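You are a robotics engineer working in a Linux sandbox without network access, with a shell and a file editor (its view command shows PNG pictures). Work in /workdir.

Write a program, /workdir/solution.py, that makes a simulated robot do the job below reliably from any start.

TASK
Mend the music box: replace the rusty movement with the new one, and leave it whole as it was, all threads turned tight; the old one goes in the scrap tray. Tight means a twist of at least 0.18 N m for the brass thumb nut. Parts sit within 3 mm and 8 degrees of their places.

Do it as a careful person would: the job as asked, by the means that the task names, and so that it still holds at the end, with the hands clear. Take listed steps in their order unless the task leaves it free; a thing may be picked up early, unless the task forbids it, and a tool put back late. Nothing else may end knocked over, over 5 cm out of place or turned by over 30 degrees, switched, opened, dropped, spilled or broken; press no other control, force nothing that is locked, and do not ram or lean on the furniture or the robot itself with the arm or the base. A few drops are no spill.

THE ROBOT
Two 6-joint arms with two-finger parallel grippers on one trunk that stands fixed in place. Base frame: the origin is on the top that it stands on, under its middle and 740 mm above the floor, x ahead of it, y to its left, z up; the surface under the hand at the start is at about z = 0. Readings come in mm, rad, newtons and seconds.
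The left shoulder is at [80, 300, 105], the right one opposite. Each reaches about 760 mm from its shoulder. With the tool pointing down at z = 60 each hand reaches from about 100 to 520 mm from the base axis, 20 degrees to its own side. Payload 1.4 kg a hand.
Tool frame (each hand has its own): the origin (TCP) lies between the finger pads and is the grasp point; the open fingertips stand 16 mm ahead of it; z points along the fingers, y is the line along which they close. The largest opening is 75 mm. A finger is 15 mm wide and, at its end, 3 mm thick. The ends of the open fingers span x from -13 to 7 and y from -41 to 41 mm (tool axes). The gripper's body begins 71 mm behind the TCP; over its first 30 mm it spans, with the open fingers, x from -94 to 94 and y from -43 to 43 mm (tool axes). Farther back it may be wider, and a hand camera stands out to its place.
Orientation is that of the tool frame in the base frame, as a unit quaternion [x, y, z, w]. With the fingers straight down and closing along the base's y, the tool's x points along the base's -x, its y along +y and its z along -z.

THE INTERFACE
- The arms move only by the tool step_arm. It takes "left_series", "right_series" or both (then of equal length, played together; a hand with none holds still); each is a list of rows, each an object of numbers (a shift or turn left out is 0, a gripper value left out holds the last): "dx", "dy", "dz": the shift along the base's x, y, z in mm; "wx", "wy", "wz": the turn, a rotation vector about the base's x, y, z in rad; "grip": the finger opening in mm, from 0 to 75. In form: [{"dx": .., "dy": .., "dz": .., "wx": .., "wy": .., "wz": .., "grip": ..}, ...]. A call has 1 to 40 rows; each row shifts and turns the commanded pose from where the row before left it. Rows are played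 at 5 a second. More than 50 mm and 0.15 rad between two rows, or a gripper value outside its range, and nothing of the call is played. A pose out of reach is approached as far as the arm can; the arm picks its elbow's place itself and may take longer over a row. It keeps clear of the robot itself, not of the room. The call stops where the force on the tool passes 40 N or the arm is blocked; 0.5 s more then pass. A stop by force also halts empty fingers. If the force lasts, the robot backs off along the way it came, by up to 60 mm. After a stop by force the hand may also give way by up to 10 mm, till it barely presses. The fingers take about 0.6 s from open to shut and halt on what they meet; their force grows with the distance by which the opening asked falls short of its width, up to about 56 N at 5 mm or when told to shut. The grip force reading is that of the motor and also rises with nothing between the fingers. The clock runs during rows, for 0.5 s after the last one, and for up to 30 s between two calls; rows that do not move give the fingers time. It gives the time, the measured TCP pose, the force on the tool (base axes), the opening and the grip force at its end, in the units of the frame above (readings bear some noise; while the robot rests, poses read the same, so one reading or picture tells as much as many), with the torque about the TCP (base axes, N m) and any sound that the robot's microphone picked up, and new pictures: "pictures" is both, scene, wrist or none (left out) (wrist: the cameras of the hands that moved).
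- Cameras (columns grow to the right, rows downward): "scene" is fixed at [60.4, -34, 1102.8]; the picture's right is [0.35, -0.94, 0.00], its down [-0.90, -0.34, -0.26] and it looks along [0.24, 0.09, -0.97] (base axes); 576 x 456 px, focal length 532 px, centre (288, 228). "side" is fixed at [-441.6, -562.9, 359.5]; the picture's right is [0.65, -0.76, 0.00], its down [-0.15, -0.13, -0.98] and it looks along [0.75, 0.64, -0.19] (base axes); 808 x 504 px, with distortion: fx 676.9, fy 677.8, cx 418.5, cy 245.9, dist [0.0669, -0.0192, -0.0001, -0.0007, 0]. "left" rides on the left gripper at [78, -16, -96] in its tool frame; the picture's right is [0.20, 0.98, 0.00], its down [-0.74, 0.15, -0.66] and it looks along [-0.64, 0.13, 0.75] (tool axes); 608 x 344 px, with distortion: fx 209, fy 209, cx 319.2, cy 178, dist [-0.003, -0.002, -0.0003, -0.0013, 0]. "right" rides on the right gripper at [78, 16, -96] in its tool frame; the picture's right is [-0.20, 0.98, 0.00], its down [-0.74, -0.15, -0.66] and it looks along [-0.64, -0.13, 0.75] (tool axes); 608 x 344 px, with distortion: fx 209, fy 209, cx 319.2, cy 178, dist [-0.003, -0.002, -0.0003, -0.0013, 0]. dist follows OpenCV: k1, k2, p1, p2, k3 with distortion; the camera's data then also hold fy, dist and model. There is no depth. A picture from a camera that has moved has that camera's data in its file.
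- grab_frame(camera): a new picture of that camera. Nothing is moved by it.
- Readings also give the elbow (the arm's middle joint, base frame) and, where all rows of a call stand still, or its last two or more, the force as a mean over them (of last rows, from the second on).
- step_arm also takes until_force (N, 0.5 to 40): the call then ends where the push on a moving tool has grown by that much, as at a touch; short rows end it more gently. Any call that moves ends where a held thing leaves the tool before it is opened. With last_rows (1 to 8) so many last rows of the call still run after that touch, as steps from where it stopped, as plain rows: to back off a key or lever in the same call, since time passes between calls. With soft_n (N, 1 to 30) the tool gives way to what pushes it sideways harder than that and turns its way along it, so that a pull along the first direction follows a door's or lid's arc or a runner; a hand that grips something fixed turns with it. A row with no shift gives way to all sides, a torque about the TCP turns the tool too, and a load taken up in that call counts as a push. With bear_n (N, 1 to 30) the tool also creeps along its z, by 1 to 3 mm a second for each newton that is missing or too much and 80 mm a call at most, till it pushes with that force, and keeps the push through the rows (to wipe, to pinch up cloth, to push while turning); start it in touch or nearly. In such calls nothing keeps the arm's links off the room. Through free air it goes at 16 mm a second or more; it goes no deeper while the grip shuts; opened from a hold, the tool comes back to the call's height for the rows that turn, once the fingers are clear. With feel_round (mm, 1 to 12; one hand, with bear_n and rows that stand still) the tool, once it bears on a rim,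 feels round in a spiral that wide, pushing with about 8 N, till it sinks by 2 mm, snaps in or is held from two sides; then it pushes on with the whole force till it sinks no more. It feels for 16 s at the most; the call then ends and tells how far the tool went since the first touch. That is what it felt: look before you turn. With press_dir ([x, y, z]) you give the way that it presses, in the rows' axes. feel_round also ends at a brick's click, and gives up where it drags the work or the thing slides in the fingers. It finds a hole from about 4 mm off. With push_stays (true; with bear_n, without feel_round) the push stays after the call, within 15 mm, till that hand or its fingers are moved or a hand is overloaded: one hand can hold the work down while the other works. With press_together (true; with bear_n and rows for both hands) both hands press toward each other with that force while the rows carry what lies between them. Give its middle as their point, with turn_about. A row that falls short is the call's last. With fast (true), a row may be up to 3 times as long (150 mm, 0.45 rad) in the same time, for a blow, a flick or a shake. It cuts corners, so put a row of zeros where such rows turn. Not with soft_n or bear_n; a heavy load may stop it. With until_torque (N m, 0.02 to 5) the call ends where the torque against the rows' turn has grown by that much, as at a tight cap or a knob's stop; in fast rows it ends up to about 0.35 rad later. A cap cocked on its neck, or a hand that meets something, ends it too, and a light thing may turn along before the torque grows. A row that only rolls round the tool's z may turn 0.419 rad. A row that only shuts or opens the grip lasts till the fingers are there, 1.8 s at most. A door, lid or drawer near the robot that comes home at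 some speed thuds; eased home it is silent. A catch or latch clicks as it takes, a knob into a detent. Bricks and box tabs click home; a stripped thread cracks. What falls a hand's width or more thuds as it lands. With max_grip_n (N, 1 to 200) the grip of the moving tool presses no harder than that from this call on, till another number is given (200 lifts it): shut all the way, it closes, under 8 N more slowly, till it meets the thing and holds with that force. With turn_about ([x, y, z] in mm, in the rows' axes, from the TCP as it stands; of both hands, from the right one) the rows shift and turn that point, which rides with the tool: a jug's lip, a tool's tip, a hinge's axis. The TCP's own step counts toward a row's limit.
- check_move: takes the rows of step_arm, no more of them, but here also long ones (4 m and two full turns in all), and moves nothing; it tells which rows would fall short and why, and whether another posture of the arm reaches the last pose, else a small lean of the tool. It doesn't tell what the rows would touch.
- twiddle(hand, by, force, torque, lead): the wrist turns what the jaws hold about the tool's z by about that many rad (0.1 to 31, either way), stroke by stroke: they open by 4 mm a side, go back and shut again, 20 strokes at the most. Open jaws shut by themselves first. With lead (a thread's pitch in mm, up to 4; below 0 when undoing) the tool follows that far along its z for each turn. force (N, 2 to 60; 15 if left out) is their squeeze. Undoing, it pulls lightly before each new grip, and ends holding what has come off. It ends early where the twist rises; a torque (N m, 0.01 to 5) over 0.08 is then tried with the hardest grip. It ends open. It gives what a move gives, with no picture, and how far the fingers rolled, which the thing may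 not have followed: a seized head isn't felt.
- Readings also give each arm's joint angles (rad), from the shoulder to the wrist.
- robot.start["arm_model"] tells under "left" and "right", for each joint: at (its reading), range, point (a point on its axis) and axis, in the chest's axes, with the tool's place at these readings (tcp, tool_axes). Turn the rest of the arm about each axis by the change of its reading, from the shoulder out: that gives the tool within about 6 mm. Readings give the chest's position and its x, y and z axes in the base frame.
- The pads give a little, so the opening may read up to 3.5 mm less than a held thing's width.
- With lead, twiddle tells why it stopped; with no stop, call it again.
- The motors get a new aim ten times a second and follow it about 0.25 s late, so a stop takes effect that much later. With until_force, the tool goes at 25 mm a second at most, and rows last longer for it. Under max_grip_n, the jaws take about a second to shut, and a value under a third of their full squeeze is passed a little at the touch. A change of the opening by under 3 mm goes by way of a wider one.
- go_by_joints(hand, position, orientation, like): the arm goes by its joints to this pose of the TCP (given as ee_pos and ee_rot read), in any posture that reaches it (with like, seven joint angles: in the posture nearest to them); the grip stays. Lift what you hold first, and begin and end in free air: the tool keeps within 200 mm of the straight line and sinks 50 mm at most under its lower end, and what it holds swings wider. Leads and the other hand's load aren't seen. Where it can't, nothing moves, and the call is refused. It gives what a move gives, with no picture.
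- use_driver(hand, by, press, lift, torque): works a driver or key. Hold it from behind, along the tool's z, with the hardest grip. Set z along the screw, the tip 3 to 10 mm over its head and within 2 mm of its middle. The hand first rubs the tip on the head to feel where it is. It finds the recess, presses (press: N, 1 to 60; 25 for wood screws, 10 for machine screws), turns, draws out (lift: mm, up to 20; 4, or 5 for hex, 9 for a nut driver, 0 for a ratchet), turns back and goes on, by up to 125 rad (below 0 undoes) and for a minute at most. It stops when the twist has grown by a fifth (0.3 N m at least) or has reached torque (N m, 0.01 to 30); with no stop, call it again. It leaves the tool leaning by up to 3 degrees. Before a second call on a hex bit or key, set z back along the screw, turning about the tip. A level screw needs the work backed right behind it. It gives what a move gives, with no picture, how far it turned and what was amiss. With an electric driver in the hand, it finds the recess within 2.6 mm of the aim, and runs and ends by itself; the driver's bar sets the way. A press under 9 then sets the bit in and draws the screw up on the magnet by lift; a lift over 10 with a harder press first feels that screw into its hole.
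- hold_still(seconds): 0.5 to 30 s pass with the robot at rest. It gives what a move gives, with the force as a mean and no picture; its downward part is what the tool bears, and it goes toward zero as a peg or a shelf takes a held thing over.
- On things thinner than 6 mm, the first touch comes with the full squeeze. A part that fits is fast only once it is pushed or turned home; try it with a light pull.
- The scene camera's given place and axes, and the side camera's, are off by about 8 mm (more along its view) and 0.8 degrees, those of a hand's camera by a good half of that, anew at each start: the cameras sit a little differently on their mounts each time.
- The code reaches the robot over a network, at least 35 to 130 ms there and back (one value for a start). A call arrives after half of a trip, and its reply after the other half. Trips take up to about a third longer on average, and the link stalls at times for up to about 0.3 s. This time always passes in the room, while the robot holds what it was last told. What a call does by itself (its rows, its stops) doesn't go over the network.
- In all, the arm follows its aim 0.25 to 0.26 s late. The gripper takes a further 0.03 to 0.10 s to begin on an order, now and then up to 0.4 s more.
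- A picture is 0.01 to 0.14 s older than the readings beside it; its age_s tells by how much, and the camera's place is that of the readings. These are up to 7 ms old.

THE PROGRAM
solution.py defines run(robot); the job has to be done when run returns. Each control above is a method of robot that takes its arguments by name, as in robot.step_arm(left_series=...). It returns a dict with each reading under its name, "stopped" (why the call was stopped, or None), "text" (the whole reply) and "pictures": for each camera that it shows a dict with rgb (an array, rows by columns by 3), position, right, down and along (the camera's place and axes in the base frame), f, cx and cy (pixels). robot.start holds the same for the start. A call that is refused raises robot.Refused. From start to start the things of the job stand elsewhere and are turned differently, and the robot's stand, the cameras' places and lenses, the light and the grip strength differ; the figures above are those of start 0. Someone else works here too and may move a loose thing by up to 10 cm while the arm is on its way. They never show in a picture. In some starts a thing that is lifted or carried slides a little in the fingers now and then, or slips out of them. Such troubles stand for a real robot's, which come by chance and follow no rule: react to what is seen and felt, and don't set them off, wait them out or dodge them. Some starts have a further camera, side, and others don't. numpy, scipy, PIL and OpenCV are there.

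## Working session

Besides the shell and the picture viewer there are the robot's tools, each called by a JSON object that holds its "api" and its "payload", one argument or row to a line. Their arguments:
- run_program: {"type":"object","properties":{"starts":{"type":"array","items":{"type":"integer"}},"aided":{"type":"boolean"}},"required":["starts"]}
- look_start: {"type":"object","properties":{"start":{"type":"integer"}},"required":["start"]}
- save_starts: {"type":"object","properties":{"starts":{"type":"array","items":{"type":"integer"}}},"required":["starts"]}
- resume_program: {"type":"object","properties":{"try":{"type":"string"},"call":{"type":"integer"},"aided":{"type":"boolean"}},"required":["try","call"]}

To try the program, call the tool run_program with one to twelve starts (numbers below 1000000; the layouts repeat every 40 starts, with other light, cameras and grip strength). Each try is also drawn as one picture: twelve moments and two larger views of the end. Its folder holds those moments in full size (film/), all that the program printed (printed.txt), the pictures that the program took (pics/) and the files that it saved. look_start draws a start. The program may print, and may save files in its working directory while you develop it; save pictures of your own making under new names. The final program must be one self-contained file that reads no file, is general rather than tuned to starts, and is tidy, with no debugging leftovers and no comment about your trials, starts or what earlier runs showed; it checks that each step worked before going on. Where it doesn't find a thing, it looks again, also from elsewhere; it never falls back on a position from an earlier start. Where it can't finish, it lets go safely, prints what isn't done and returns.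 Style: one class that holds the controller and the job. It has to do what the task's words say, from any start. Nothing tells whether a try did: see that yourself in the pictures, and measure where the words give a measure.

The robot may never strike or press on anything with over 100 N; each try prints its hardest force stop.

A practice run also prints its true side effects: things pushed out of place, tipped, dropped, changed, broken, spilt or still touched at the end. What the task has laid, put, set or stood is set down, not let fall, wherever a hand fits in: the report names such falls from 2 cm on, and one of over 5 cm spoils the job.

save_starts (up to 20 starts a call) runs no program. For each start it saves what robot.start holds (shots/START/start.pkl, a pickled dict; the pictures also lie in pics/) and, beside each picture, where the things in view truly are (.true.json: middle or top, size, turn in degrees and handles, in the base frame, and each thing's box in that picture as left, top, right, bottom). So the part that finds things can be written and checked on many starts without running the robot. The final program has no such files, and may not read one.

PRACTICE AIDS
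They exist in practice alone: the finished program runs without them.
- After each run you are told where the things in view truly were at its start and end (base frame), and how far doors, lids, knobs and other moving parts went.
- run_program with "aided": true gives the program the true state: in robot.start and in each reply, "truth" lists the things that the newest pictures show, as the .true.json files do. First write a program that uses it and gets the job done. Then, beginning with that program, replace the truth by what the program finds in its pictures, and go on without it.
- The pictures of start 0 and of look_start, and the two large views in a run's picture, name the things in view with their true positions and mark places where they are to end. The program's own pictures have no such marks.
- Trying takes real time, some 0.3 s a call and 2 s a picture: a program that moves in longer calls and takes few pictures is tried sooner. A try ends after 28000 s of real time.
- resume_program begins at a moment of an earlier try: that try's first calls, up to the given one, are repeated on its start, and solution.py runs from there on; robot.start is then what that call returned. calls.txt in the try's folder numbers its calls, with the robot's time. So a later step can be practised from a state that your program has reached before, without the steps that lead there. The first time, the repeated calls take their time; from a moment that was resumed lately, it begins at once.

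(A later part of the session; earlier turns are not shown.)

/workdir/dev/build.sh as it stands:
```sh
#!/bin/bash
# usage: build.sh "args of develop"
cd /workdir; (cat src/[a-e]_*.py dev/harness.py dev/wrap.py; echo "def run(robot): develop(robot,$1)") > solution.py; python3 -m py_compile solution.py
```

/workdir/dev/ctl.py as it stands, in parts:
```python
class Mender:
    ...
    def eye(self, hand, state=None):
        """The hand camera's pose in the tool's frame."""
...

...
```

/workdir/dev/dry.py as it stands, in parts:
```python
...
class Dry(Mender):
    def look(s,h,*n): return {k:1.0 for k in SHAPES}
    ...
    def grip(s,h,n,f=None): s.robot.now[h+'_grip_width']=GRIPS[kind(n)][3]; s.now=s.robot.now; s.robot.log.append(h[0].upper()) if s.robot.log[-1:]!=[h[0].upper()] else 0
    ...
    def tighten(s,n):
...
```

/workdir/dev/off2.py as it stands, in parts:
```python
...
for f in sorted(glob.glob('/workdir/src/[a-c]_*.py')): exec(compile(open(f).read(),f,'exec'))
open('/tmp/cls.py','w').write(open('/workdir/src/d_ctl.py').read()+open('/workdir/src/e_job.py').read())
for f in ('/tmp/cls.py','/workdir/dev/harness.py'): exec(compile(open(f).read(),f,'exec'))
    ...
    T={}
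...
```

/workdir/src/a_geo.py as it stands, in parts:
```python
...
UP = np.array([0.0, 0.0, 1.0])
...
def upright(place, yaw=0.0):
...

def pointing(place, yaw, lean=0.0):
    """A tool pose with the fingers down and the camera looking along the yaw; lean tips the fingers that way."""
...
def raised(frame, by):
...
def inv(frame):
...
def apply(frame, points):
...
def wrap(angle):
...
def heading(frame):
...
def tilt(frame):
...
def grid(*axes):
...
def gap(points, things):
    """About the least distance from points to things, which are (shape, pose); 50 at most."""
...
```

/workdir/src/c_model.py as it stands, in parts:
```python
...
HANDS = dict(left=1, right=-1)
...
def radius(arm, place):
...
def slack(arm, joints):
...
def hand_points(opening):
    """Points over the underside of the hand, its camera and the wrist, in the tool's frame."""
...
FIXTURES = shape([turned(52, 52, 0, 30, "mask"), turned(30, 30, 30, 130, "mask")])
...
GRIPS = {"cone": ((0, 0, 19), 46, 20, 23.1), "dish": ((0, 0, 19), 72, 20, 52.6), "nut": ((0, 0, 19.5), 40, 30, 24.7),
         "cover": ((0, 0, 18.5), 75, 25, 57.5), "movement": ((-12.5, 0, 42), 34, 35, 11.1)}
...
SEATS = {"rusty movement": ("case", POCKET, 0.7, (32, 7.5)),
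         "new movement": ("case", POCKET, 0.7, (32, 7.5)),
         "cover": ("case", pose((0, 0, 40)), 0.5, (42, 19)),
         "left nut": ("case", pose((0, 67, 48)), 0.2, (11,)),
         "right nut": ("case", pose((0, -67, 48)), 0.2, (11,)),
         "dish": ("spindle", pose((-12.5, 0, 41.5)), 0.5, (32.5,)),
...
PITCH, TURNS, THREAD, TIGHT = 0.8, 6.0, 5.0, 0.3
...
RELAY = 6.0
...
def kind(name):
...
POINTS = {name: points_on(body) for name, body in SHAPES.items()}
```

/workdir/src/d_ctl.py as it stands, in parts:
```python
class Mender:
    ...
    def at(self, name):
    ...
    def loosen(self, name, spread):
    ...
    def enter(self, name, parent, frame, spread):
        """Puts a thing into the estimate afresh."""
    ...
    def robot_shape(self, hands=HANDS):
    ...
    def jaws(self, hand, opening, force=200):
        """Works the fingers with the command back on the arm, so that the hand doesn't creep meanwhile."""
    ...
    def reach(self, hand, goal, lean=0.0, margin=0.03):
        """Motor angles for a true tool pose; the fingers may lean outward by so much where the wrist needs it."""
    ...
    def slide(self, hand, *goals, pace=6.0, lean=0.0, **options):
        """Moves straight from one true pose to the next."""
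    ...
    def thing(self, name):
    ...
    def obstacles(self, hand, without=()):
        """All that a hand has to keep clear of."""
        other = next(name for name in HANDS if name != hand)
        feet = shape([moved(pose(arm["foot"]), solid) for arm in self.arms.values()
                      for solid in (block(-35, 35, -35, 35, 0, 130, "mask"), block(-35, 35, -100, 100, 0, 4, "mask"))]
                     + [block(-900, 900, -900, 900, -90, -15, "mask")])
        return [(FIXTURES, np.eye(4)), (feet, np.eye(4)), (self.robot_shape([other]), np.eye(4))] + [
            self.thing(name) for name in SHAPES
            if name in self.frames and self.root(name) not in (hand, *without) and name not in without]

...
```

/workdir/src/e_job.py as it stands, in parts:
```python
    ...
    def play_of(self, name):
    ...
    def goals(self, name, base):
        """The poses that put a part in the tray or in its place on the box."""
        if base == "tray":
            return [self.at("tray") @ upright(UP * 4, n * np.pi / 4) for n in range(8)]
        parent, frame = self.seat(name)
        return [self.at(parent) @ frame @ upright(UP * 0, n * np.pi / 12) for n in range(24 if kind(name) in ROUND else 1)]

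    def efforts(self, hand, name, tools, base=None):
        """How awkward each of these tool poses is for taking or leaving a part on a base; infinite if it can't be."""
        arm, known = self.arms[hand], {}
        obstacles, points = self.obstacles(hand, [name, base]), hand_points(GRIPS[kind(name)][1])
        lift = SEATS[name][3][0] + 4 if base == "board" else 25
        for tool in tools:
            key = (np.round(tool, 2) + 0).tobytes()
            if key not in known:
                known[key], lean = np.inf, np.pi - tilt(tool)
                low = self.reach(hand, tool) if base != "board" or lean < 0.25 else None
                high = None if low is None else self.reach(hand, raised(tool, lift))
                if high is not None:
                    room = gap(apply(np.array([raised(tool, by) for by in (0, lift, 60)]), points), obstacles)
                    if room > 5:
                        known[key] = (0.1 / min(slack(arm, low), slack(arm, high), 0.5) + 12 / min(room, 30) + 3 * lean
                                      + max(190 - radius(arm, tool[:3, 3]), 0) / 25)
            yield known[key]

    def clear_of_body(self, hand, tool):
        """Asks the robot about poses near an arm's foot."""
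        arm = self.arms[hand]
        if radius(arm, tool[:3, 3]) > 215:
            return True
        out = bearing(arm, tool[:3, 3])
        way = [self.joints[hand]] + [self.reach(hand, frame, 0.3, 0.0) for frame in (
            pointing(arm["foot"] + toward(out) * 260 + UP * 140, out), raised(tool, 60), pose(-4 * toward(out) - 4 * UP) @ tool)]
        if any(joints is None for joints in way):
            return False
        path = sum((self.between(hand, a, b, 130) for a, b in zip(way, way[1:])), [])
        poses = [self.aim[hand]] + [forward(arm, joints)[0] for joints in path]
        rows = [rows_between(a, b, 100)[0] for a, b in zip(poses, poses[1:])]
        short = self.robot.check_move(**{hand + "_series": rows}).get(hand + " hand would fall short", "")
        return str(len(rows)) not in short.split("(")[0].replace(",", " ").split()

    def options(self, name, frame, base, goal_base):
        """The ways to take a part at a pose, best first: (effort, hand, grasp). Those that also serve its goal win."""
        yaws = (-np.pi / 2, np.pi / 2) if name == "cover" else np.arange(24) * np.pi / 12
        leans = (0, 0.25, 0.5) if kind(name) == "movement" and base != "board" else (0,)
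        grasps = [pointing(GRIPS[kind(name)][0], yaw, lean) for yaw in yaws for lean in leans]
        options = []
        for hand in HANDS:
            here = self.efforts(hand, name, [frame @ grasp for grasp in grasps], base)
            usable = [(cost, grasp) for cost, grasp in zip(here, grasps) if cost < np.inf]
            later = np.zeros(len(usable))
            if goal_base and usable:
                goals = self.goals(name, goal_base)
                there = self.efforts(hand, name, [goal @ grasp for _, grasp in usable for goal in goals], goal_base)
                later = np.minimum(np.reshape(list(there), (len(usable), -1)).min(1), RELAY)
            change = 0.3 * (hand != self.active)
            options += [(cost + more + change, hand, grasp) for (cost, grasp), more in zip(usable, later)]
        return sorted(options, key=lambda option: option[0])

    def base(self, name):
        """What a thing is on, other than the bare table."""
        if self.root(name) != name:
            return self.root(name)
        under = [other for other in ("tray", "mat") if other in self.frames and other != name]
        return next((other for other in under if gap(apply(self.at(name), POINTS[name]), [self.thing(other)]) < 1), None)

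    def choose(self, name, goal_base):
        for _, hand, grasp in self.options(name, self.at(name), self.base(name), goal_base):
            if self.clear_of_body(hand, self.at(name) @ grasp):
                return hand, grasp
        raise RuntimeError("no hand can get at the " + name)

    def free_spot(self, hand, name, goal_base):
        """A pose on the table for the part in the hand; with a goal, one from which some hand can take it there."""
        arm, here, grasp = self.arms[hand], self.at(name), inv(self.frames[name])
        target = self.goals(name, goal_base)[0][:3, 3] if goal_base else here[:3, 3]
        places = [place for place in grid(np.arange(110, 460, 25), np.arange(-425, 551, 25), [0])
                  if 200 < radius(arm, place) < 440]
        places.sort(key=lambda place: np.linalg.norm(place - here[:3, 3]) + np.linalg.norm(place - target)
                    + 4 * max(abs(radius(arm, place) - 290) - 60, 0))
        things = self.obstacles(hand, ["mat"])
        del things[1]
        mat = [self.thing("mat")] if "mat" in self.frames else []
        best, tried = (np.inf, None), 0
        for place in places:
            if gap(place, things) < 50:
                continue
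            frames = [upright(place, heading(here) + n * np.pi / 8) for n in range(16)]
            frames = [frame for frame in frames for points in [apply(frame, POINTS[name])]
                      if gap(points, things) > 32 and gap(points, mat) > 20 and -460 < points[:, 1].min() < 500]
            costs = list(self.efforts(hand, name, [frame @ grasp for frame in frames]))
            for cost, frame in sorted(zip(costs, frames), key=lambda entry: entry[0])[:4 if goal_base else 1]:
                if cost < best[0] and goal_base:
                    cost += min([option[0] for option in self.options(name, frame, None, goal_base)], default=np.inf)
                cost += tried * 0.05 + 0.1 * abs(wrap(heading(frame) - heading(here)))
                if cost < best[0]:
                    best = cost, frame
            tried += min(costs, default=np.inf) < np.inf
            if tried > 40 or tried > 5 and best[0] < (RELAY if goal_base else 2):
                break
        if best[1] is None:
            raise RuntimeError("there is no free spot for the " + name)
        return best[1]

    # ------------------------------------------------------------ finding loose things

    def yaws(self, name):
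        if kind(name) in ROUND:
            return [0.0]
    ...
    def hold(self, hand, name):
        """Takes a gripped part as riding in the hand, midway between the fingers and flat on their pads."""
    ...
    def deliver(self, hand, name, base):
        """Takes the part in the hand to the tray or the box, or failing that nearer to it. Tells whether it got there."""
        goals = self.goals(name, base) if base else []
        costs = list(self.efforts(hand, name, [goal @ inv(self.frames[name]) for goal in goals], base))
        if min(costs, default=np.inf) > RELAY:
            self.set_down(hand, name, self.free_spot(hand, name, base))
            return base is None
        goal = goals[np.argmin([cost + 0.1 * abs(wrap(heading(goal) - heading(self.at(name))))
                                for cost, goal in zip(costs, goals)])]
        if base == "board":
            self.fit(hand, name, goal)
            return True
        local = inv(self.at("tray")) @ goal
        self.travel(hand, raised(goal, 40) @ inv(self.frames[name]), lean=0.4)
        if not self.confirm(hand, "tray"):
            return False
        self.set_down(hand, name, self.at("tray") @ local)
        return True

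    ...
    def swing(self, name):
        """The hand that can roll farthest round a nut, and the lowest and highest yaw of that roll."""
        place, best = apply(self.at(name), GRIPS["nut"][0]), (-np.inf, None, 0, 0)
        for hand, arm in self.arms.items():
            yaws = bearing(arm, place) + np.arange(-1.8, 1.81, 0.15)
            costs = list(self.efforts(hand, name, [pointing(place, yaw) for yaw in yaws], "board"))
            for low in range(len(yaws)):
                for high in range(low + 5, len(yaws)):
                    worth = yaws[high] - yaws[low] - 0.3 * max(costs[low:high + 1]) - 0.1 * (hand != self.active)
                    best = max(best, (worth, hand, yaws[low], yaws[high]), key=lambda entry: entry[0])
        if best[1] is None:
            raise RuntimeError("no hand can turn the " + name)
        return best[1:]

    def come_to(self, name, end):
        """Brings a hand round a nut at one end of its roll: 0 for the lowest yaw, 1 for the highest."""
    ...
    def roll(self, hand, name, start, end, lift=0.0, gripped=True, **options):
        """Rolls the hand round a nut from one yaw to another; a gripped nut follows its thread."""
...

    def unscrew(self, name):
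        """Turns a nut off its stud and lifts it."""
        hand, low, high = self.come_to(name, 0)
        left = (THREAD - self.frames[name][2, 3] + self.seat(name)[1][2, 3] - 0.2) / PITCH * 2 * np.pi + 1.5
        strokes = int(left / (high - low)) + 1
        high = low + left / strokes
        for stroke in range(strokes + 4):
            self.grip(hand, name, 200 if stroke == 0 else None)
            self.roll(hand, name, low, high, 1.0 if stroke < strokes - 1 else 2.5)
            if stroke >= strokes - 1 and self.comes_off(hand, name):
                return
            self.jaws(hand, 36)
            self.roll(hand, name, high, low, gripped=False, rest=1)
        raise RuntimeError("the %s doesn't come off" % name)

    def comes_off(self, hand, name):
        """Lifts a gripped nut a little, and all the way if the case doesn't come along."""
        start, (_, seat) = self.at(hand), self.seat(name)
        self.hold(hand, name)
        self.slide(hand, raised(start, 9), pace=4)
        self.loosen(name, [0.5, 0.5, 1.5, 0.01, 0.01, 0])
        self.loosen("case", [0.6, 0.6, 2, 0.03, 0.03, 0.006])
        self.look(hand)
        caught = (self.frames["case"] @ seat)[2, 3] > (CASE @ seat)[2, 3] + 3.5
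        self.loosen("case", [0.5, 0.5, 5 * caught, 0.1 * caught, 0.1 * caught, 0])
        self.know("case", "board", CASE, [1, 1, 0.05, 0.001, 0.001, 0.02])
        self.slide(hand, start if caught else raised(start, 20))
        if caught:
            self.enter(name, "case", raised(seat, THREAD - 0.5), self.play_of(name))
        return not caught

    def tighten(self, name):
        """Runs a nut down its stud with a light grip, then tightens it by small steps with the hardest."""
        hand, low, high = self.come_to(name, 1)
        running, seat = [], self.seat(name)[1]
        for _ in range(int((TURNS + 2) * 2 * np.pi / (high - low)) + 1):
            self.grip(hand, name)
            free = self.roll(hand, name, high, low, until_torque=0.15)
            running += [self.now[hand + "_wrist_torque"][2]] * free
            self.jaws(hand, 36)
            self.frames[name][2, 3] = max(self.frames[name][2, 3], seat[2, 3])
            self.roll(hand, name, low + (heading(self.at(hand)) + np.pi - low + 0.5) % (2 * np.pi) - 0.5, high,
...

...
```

View /workdir/v/a.png

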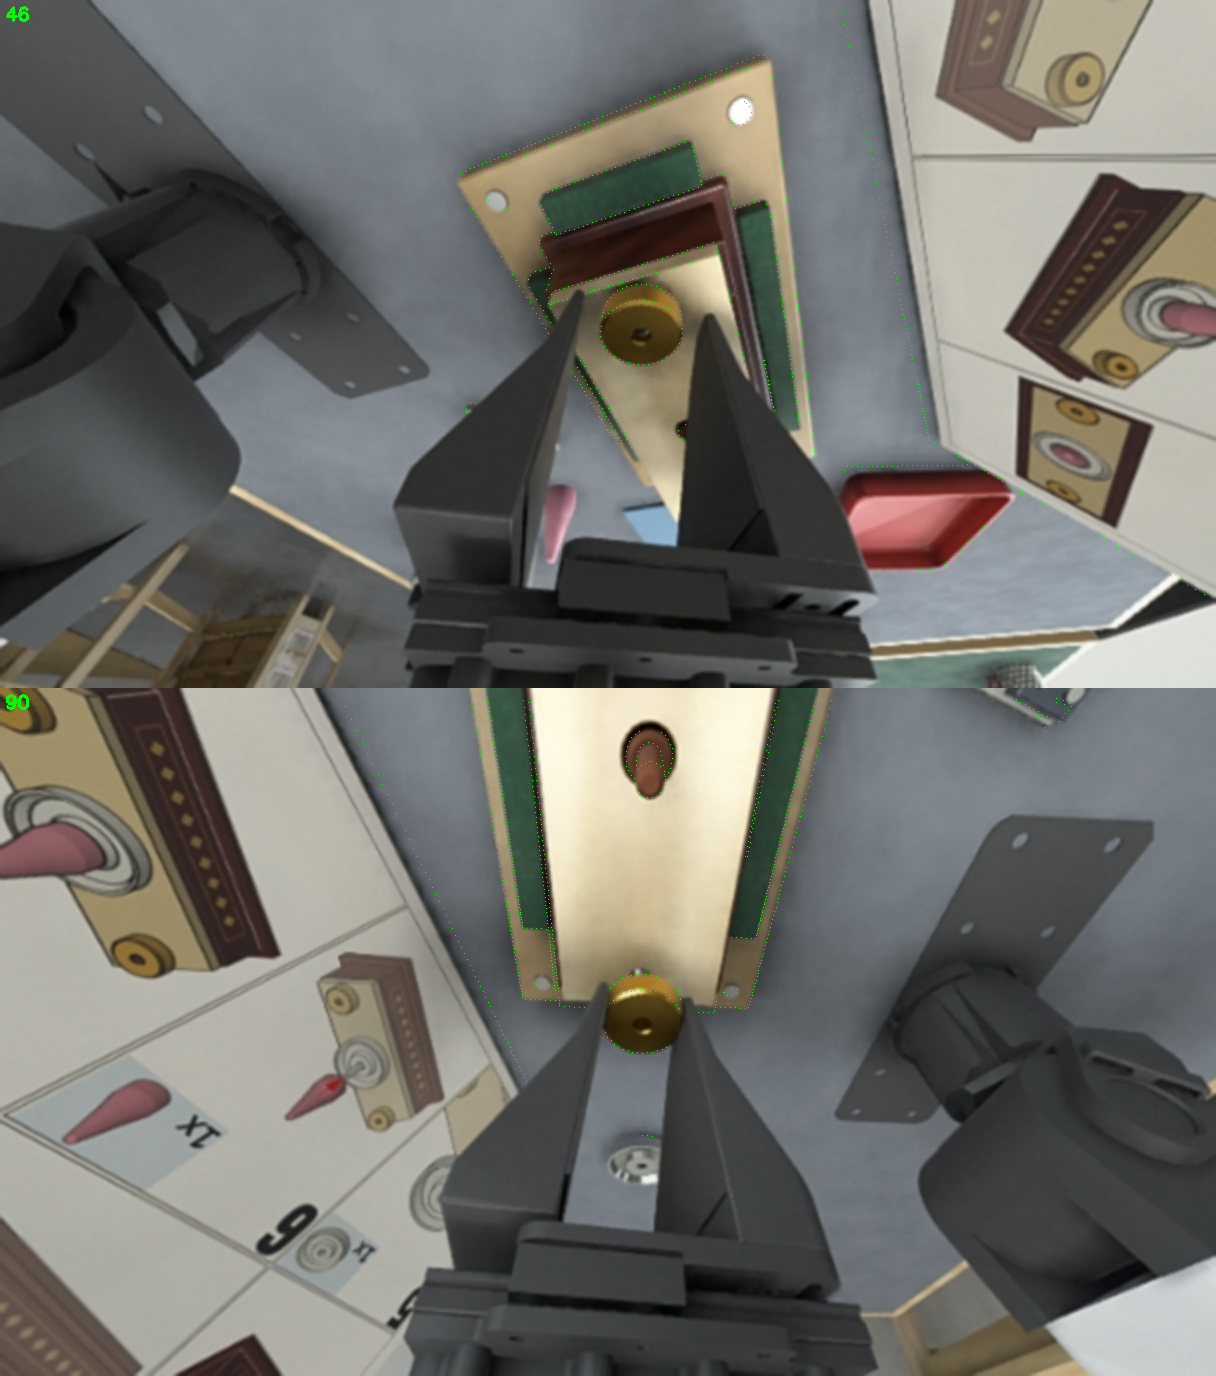

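```bash
cd /workdir; grep -l "left the tool" runs/*/trace.txt runs/*/printed.txt runs/*/calls.txt 2>/dev/null; for f in $(grep -l "left the tool" runs/0{05,06,07,08,09,10,11,12}*/trace.txt 2>/dev/null); do echo $f; grep -B8 -A1 "left the tool" $f | grep -v grab | cut -c1-250; done; tail -5 runs/014_start38/calls.txt | cut -c1-600; ls runs/014_start38/film
```

```text
runs/007_start38/trace.txt
runs/010_start38/trace.txt
runs/014_start1/trace.txt
runs/014_start38/trace.txt
runs/007_start38/trace.txt
    look nut merit 0.00 moved [0. 0. 0. 0. 0. 0.] box [244.18 177.52  -0.  ] tool in box [ 0.87 67.95 90.24]
    truth [('brass thumb nut', [241.0, 247.0, 79.0], 116.0, 0, [72.0, 86.0]), ('brass thumb nut', [241.0, 114.0, 69.0], -90.0, 0, [62.0, 76.0])]
172 step_arm {'left_series': 1} t 313.9 [239.0, 247.8, 83.1] F [3.0, -0.4, 3.7] T [0.03, 0.15, -0.04] g 24.6 28.6 
173 step_arm {'left_series': 2} t 315.1 [238.8, 247.5, 83.0] F [2.7, 0.9, 1.7] T [0.05, 0.05, -0.02] g 35.6 0.1 
174 step_arm {'left_series': 13, 'fast': True} t 318.3 [243.3, 246.8, 83.9] F [1.3, -0.9, 1.6] T [0.01, 0.0, 0.02] g 35.6 0.0 
    miss [ 0.41 -0.1   0.63 -0.16  0.05  0.29] sag [ 1.61  2.75 -2.26 -3.71  6.57  5.87] drag [5.32 6.45 8.55 4.26 2.69 3.83]
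175 step_arm {'left_series': 2} t 319.7 [243.0, 247.0, 83.8] F [2.0, -0.6, 1.4] T [0.05, 0.05, 0.01] g 24.8 28.0 
176 step_arm {'left_series': 12, 'fast': True} t 322.4 [253.2, 258.4, 83.6] F [-2.9, 1.5, -3.2] T [-0.05, -0.05, 0.03] g 0.0 12.2 stopped in row 11 (left hand): the held thing left the tool; the commanded pose is now the measured one stopped in row 1
    miss [-12.9  -11.54   1.37   1.36  -4.37  45.59] sag [ 1.61  2.75 -2.26 -3.71  6.57  5.87] drag [5.32 6.45 8.55 4.26 2.69 3.83]
177 step_arm {'left_series': 2} t 323.6 [252.8, 257.3, 84.0] F [-2.1, 0.5, -2.1] T [0.04, -0.06, 0.0] g 36.0 0.0 
178 step_arm {'left_series': 14, 'fast': True} t 326.9 [242.9, 241.8, 86.6] F [1.6, -0.2, 0.6] T [-0.01, -0.02, 0.0] g 36.0 0.1 
    miss [-4.45  1.5  -1.55  0.29  0.58 -0.03] sag [-10.39  -5.6    6.2   -7.63   0.91  -6.13] drag [ 2.92  8.12 10.24  3.47  3.82  6.23]
179 step_arm {'left_series': 2} t 328.5 [241.1, 242.6, 86.2] F [2.3, 0.7, 0.4] T [-0.1, 0.08, 0.02] g 25.1 28.8 
180 step_arm {'left_series': 12, 'fast': True} t 330.6 [258.2, 243.2, 86.0] F [-3.6, 0.4, -2.1] T [0.04, -0.03, 0.07] g 0.6 0.3 stopped in row 8 (left hand): the held thing left the tool; the commanded pose is now the measured one stopped in row 8 (l
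    miss [  2.36 -17.22  -0.48   3.64  -1.91  95.96] sag [-10.39  -5.6    6.2   -7.63   0.91  -6.13] drag [ 2.92  8.12 10.24  3.47  3.82  6.23]
runs/010_start38/trace.txt
254 step_arm {'left_series': 10} t 491.1 [243.5, 179.0, 70.2] F [-0.6, -0.4, 1.4] T [0.01, 0.02, 0.04] g 74.8 0.0 
    miss [-1.08 -0.45 -0.46 -0.09 -0.07 -0.06] sag [-11.18 -12.85  -2.18   1.41  -2.29  -1.15] drag [2.54 7.23 8.56 3.22 3.62 6.62]
    look cover around merit 0.47 moved [ 0.67  0.43  0.9  -0.02 -0.04  0.03] box [247.11 183.36   0.03] tool in box [-0.99 -1.49 70.56]
256 step_arm {'left_series': 2, 'max_grip_n': 25} t 492.9 [243.6, 178.9, 68.6] F [0.8, -1.3, 0.9] T [0.07, 0.01, 0.02] g 63.6 22.1 
    grip 63.6
    look cover gripped merit 0.53 moved [0.02 0.05 0.2  0.06 0.05 0.08] box [246.99 183.21   0.03] tool in box [-0.72 -1.42 68.74]
258 step_arm {'left_series': 9} t 494.6 [245.0, 177.0, 90.9] F [0.3, -0.2, -1.2] T [0.02, -0.02, -0.01] g 41.4 0.0 stopped in row 6 (left hand): the held thing left the tool; the commanded pose is now the measured one stopped in row 6 (left hand): th
    miss [-1.96  1.44 27.4  -0.47 -0.33 -0.  ] sag [-11.18 -12.85  -2.18   1.41  -2.29  -1.15] drag [2.54 7.23 8.56 3.22 3.62 6.62]
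91 204.9 s step_arm
92 206.1 s step_arm
93 209.3 s step_arm
94 210.8 s step_arm
95 213.2 s step_arm
00_0s.png
01_33s.png
02_56s.png
03_66s.png
04_79s.png
05_91s.png
06_113s.png
07_128s.png
08_145s.png
09_162s.png
10_193s.png
11_213s.png
```

```bash
cd /workdir; export OMP_NUM_THREADS=1 OPENBLAS_NUM_THREADS=1; python3 - <<'E'
import re
p='src/e_job.py'; s=open(p).read()
old=s[s.index("    def options(self"):s.index("    def base(self")]
new='''    def grasps(self, name, base, goal_base):
        """Each hand's ways to hold a part, with the effort of leaving it at its goal so held; RELAY if it can't."""
        yaws = (-np.pi / 2, np.pi / 2) if name == "cover" else np.arange(24) * np.pi / 12
        leans = (0, 0.25, 0.5) if kind(name) == "movement" and base != "board" else (0,)
        grasps, ways = [pointing(GRIPS[kind(name)][0], yaw, lean) for yaw in yaws for lean in leans], {}
        for hand in HANDS:
            later = np.zeros((len(grasps), 1))
            if goal_base:
                tools = [goal @ grasp for grasp in grasps for goal in self.goals(name, goal_base)]
                later = np.reshape(self.efforts(hand, name, tools, goal_base), (len(grasps), -1))
            ways[hand] = list(zip(np.minimum(later.min(1), RELAY) + 0.3 * (hand != self.active), grasps))
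        return ways

    def options(self, name, frame, base, ways):
        """The ways to take a part at a pose, best first: (effort, hand, grasp)."""
        options = [(cost + later, hand, grasp) for hand in HANDS for (later, grasp), cost in zip(
            ways[hand], self.efforts(hand, name, [frame @ grasp for _, grasp in ways[hand]], base)) if cost < np.inf]
        return sorted(options, key=lambda option: option[0])

'''
s=s.replace(old,new)
s=s.replace('''        for _, hand, grasp in self.options(name, self.at(name), self.base(name), goal_base):
''','''        base = self.base(name)
        for _, hand, grasp in self.options(name, self.at(name), base, self.grasps(name, base, goal_base)):
''')
s=s.replace('''upright(UP * 4, n * np.pi / 4) for n in range(8)]''','''upright(UP * 4, n * np.pi / 2) for n in range(4)]''')
old=s[s.index("    def efforts(self"):s.index("    def clear_of_body")]
new='''    def efforts(self, hand, name, tools, base=None):
        """How awkward each of these tool poses is for taking or leaving a part on a base; infinite if it can't be."""
        arm, known, keys = self.arms[hand], {}, [(np.round(tool, 2) + 0).tobytes() for tool in tools]
        obstacles, points = self.obstacles(hand, [name, base])[1:], hand_points(GRIPS[kind(name)][1])
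        lift = SEATS[name][3][0] + 4 if base == "board" else 25
        for key, tool in dict(zip(keys, tools)).items():
            known[key], lean = np.inf, np.pi - tilt(tool)
            high = self.reach(hand, raised(tool, lift)) if base != "board" or lean < 0.2 else None
            low = None if high is None else self.reach(hand, tool)
            if low is not None:
                room = gap(apply(np.array([raised(tool, by) for by in (0, lift, 60)]), points), obstacles)
                if room > 5:
                    known[key] = (0.1 / min(slack(arm, low), slack(arm, high), 0.5) + 12 / min(room, 30) + 3 * lean
                                  + max(190 - radius(arm, tool[:3, 3]), 0) / 25)
        return [known[key] for key in keys]

'''
s=s.replace(old,new)
old=s[s.index("    def free_spot(self"):s.index("    # ------------------------------------------------------------ finding loose")]
new='''    def free_spot(self, hand, name, goal_base):
        """A pose on the table for the part in the hand. With a goal, it is one from which some hand can take the part
        there; without, it leaves the ground between the arms free."""
        arm, here, grasp = self.arms[hand], self.at(name), inv(self.frames[name])
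        target = self.goals(name, goal_base)[0] if goal_base else here

        def detour(place):
            shared = 0 if goal_base else max(500 - max(radius(other, place) for other in self.arms.values()), 0)
            return (np.linalg.norm(place - here[:3, 3]) + np.linalg.norm(place - target[:3, 3])
                    + 4 * max(abs(radius(arm, place) - 290) - 50, 0) + 8 * shared)

        ways = {other: [way for way in found if way[0] < RELAY]
                for other, found in self.grasps(name, None, goal_base).items()}
        things, mat = self.obstacles(hand, ["mat"])[2:], [self.thing(mat) for mat in self.frames if mat == "mat"]
        best, tried = (np.inf, None), 0
        for place in sorted(grid(np.arange(110, 460, 25), np.arange(-425, 551, 25), [0]), key=detour):
            if not 200 < radius(arm, place) < 450 or gap(place, things) < 50:
                continue
            frames = [upright(place, heading(here) + n * np.pi / 8) for n in range(16)]
            frames = [frame for frame in frames for points in [apply(frame, POINTS[name])]
                      if gap(points, things) > 30 and gap(points, mat) > 12 and -460 < points[:, 1].min() < 500]
            costs = np.add(self.efforts(hand, name, [frame @ grasp for frame in frames]),
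                           [0.1 * abs(wrap(heading(frame) - heading(here))) + 0.05 * tried for frame in frames])
            for cost, frame in sorted(zip(costs, frames), key=lambda entry: entry[0])[:8:2]:
                if cost < best[0] and goal_base:
                    cost += min([option[0] for option in self.options(name, frame, None, ways)], default=np.inf)
                if cost < best[0]:
                    best = cost, frame
            tried += best[0] < np.inf
            if tried > 20 or tried > 4 and best[0] < (4 if goal_base else 2):
                break
        if best[1] is None:
            raise RuntimeError("there is no free spot for the " + name)
        return best[1]

'''
s=s.replace(old,new)
s=s.replace("costs = list(self.efforts(hand, name, [pointing(place, yaw) for yaw in yaws], \"board\"))","costs = self.efforts(hand, name, [pointing(place, yaw) for yaw in yaws], \"board\")")
s=s.replace("costs = list(self.efforts(hand, name, [goal @ inv(self.frames[name]) for goal in goals], base))","costs = self.efforts(hand, name, [goal @ inv(self.frames[name]) for goal in goals], base)")
s=s.replace('''place, best = apply(self.at(name), GRIPS["nut"][0]), (-np.inf, None, 0, 0)''','''place, best = apply(self.at("case") @ self.seat(name)[1], GRIPS["nut"][0]), (-np.inf, None, 0, 0)''')
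old=s[s.index("    def unscrew(self"):s.index("    def tighten(self")]
new='''    def unscrew(self, name):
        """Turns a nut to just short of its thread's end, and off with one long stroke."""
        hand, low, high = self.come_to(name, 0)
        left = TURNS * 2 * np.pi - 0.3
        strokes = int(left / (high - low)) + 1
        for stroke in range(strokes + 4):
            end = low + left / strokes if stroke < strokes else high
            self.grip(hand, name, 200 if stroke == 0 else None)
            self.roll(hand, name, low, end, 1.0 if stroke < strokes else 2.5)
            if stroke >= strokes and self.comes_off(hand, name):
                return
            self.jaws(hand, 36)
            self.roll(hand, name, end, low, gripped=False, rest=1)
        raise RuntimeError("the %s doesn't come off" % name)

    def comes_off(self, hand, name):
        """Lifts a gripped nut a little, and all the way if the case still shows as well where it stood."""
        start, seat = self.at(hand), self.frames[name]
        self.hold(hand, name)
        self.loosen("case", [0.5, 0.5, 0, 0, 0, 0.005])
        before = self.look(hand)
        self.slide(hand, raised(start, 11), pace=4)
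        after = self.look(hand)
        free = sum(after[part] - 0.55 * before[part] for part in ("case", "cover", self.spindle)) > 0
        self.slide(hand, raised(start, 20) if free else start)
        if not free:
            self.enter(name, "case", seat, self.play_of(name))
        return free

'''
s=s.replace(old,new)
open(p,'w').write(s)
p='src/d_ctl.py'; s=open(p).read()
s=s.replace('''        """All that a hand has to keep clear of."""''','''        """All that a hand has to keep clear of: the other arm, the table and the arms' feet, then the rest."""''')
s=s.replace("return [(FIXTURES, np.eye(4)), (feet, np.eye(4)), (self.robot_shape([other]), np.eye(4))] + [","return [(body, np.eye(4)) for body in (self.robot_shape([other]), feet, FIXTURES)] + [")
open(p,'w').write(s)
E
(timeout 3000 python3 dev/dry.py $(seq 0 2 39) > /tmp/dry0.txt 2>&1 &) ; (timeout 3000 python3 dev/dry.py $(seq 1 2 39) > /tmp/dry1.txt 2>&1 &); dev/build.sh "resume=('014_start38',41)"
```

```text
(no output)
```

{"api": "resume_program", "payload": {
  "try": "014_start38",
  "call": 41,
  "aided": true
}}

```text
start 38: the program ran to its end; ended at 758 s after 248 calls; force stops 0; side effects: none; picture: runs/015_start38/film.png
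truly, at the start (base frame, mm): new movement middle [116.0, 144.0, 37.0], turned 163.0 degrees; pale wooden cover middle [240.0, 180.0, 58.0], turned -90.0 degrees; silver ring dish middle [240.0, 180.0, 70.0], turned -90.0 degrees; pink ring cone middle [240.0, 180.0, 103.0], turned -90.0 degrees; brass thumb nut middle [240.0, 247.0, 69.0], turned -90.0 degrees; brass thumb nut middle [240.0, 113.0, 69.0], turned -90.0 degrees; music scrap top [360.0, -58.0, 4.0], turned -105.0 degrees; leaflet middle [437.0, 264.0, 133.0], turned -79.0 degrees; music box case middle [240.0, 180.0, 44.0], turned -90.0 degrees; scrap tray middle [360.0, -58.0, 11.0], turned -105.0 degrees; blue parts mat middle [190.0, -30.0, 3.0], turned -90.0 degrees; white stock tub middle [568.0, -644.0, 35.0], turned -90.0 degrees
truly, at the end (base frame, mm): new movement middle [116.0, 144.0, 37.0], turned 163.0 degrees; pale wooden cover middle [230.0, 553.0, 4.0], turned 158.0 degrees; silver ring dish middle [229.0, 451.0, 6.0], turned 0.0 degrees; pink ring cone middle [108.0, 57.0, 28.0], turned -90.0 degrees; brass thumb nut middle [255.0, 352.0, 7.0], turned 91.0 degrees; brass thumb nut middle [153.0, 503.0, 7.0], turned 92.0 degrees; rusty movement middle [361.0, -59.0, 41.0], turned -16.0 degrees; music scrap top [360.0, -58.0, 4.0], turned -105.0 degrees; music box case middle [240.0, 180.0, 44.0], turned -89.0 degrees; leaflet middle [437.0, 264.0, 133.0], turned -79.0 degrees; white stock tub middle [568.0, -644.0, 35.0], turned -90.0 degrees
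FAILED fit the new movement
```

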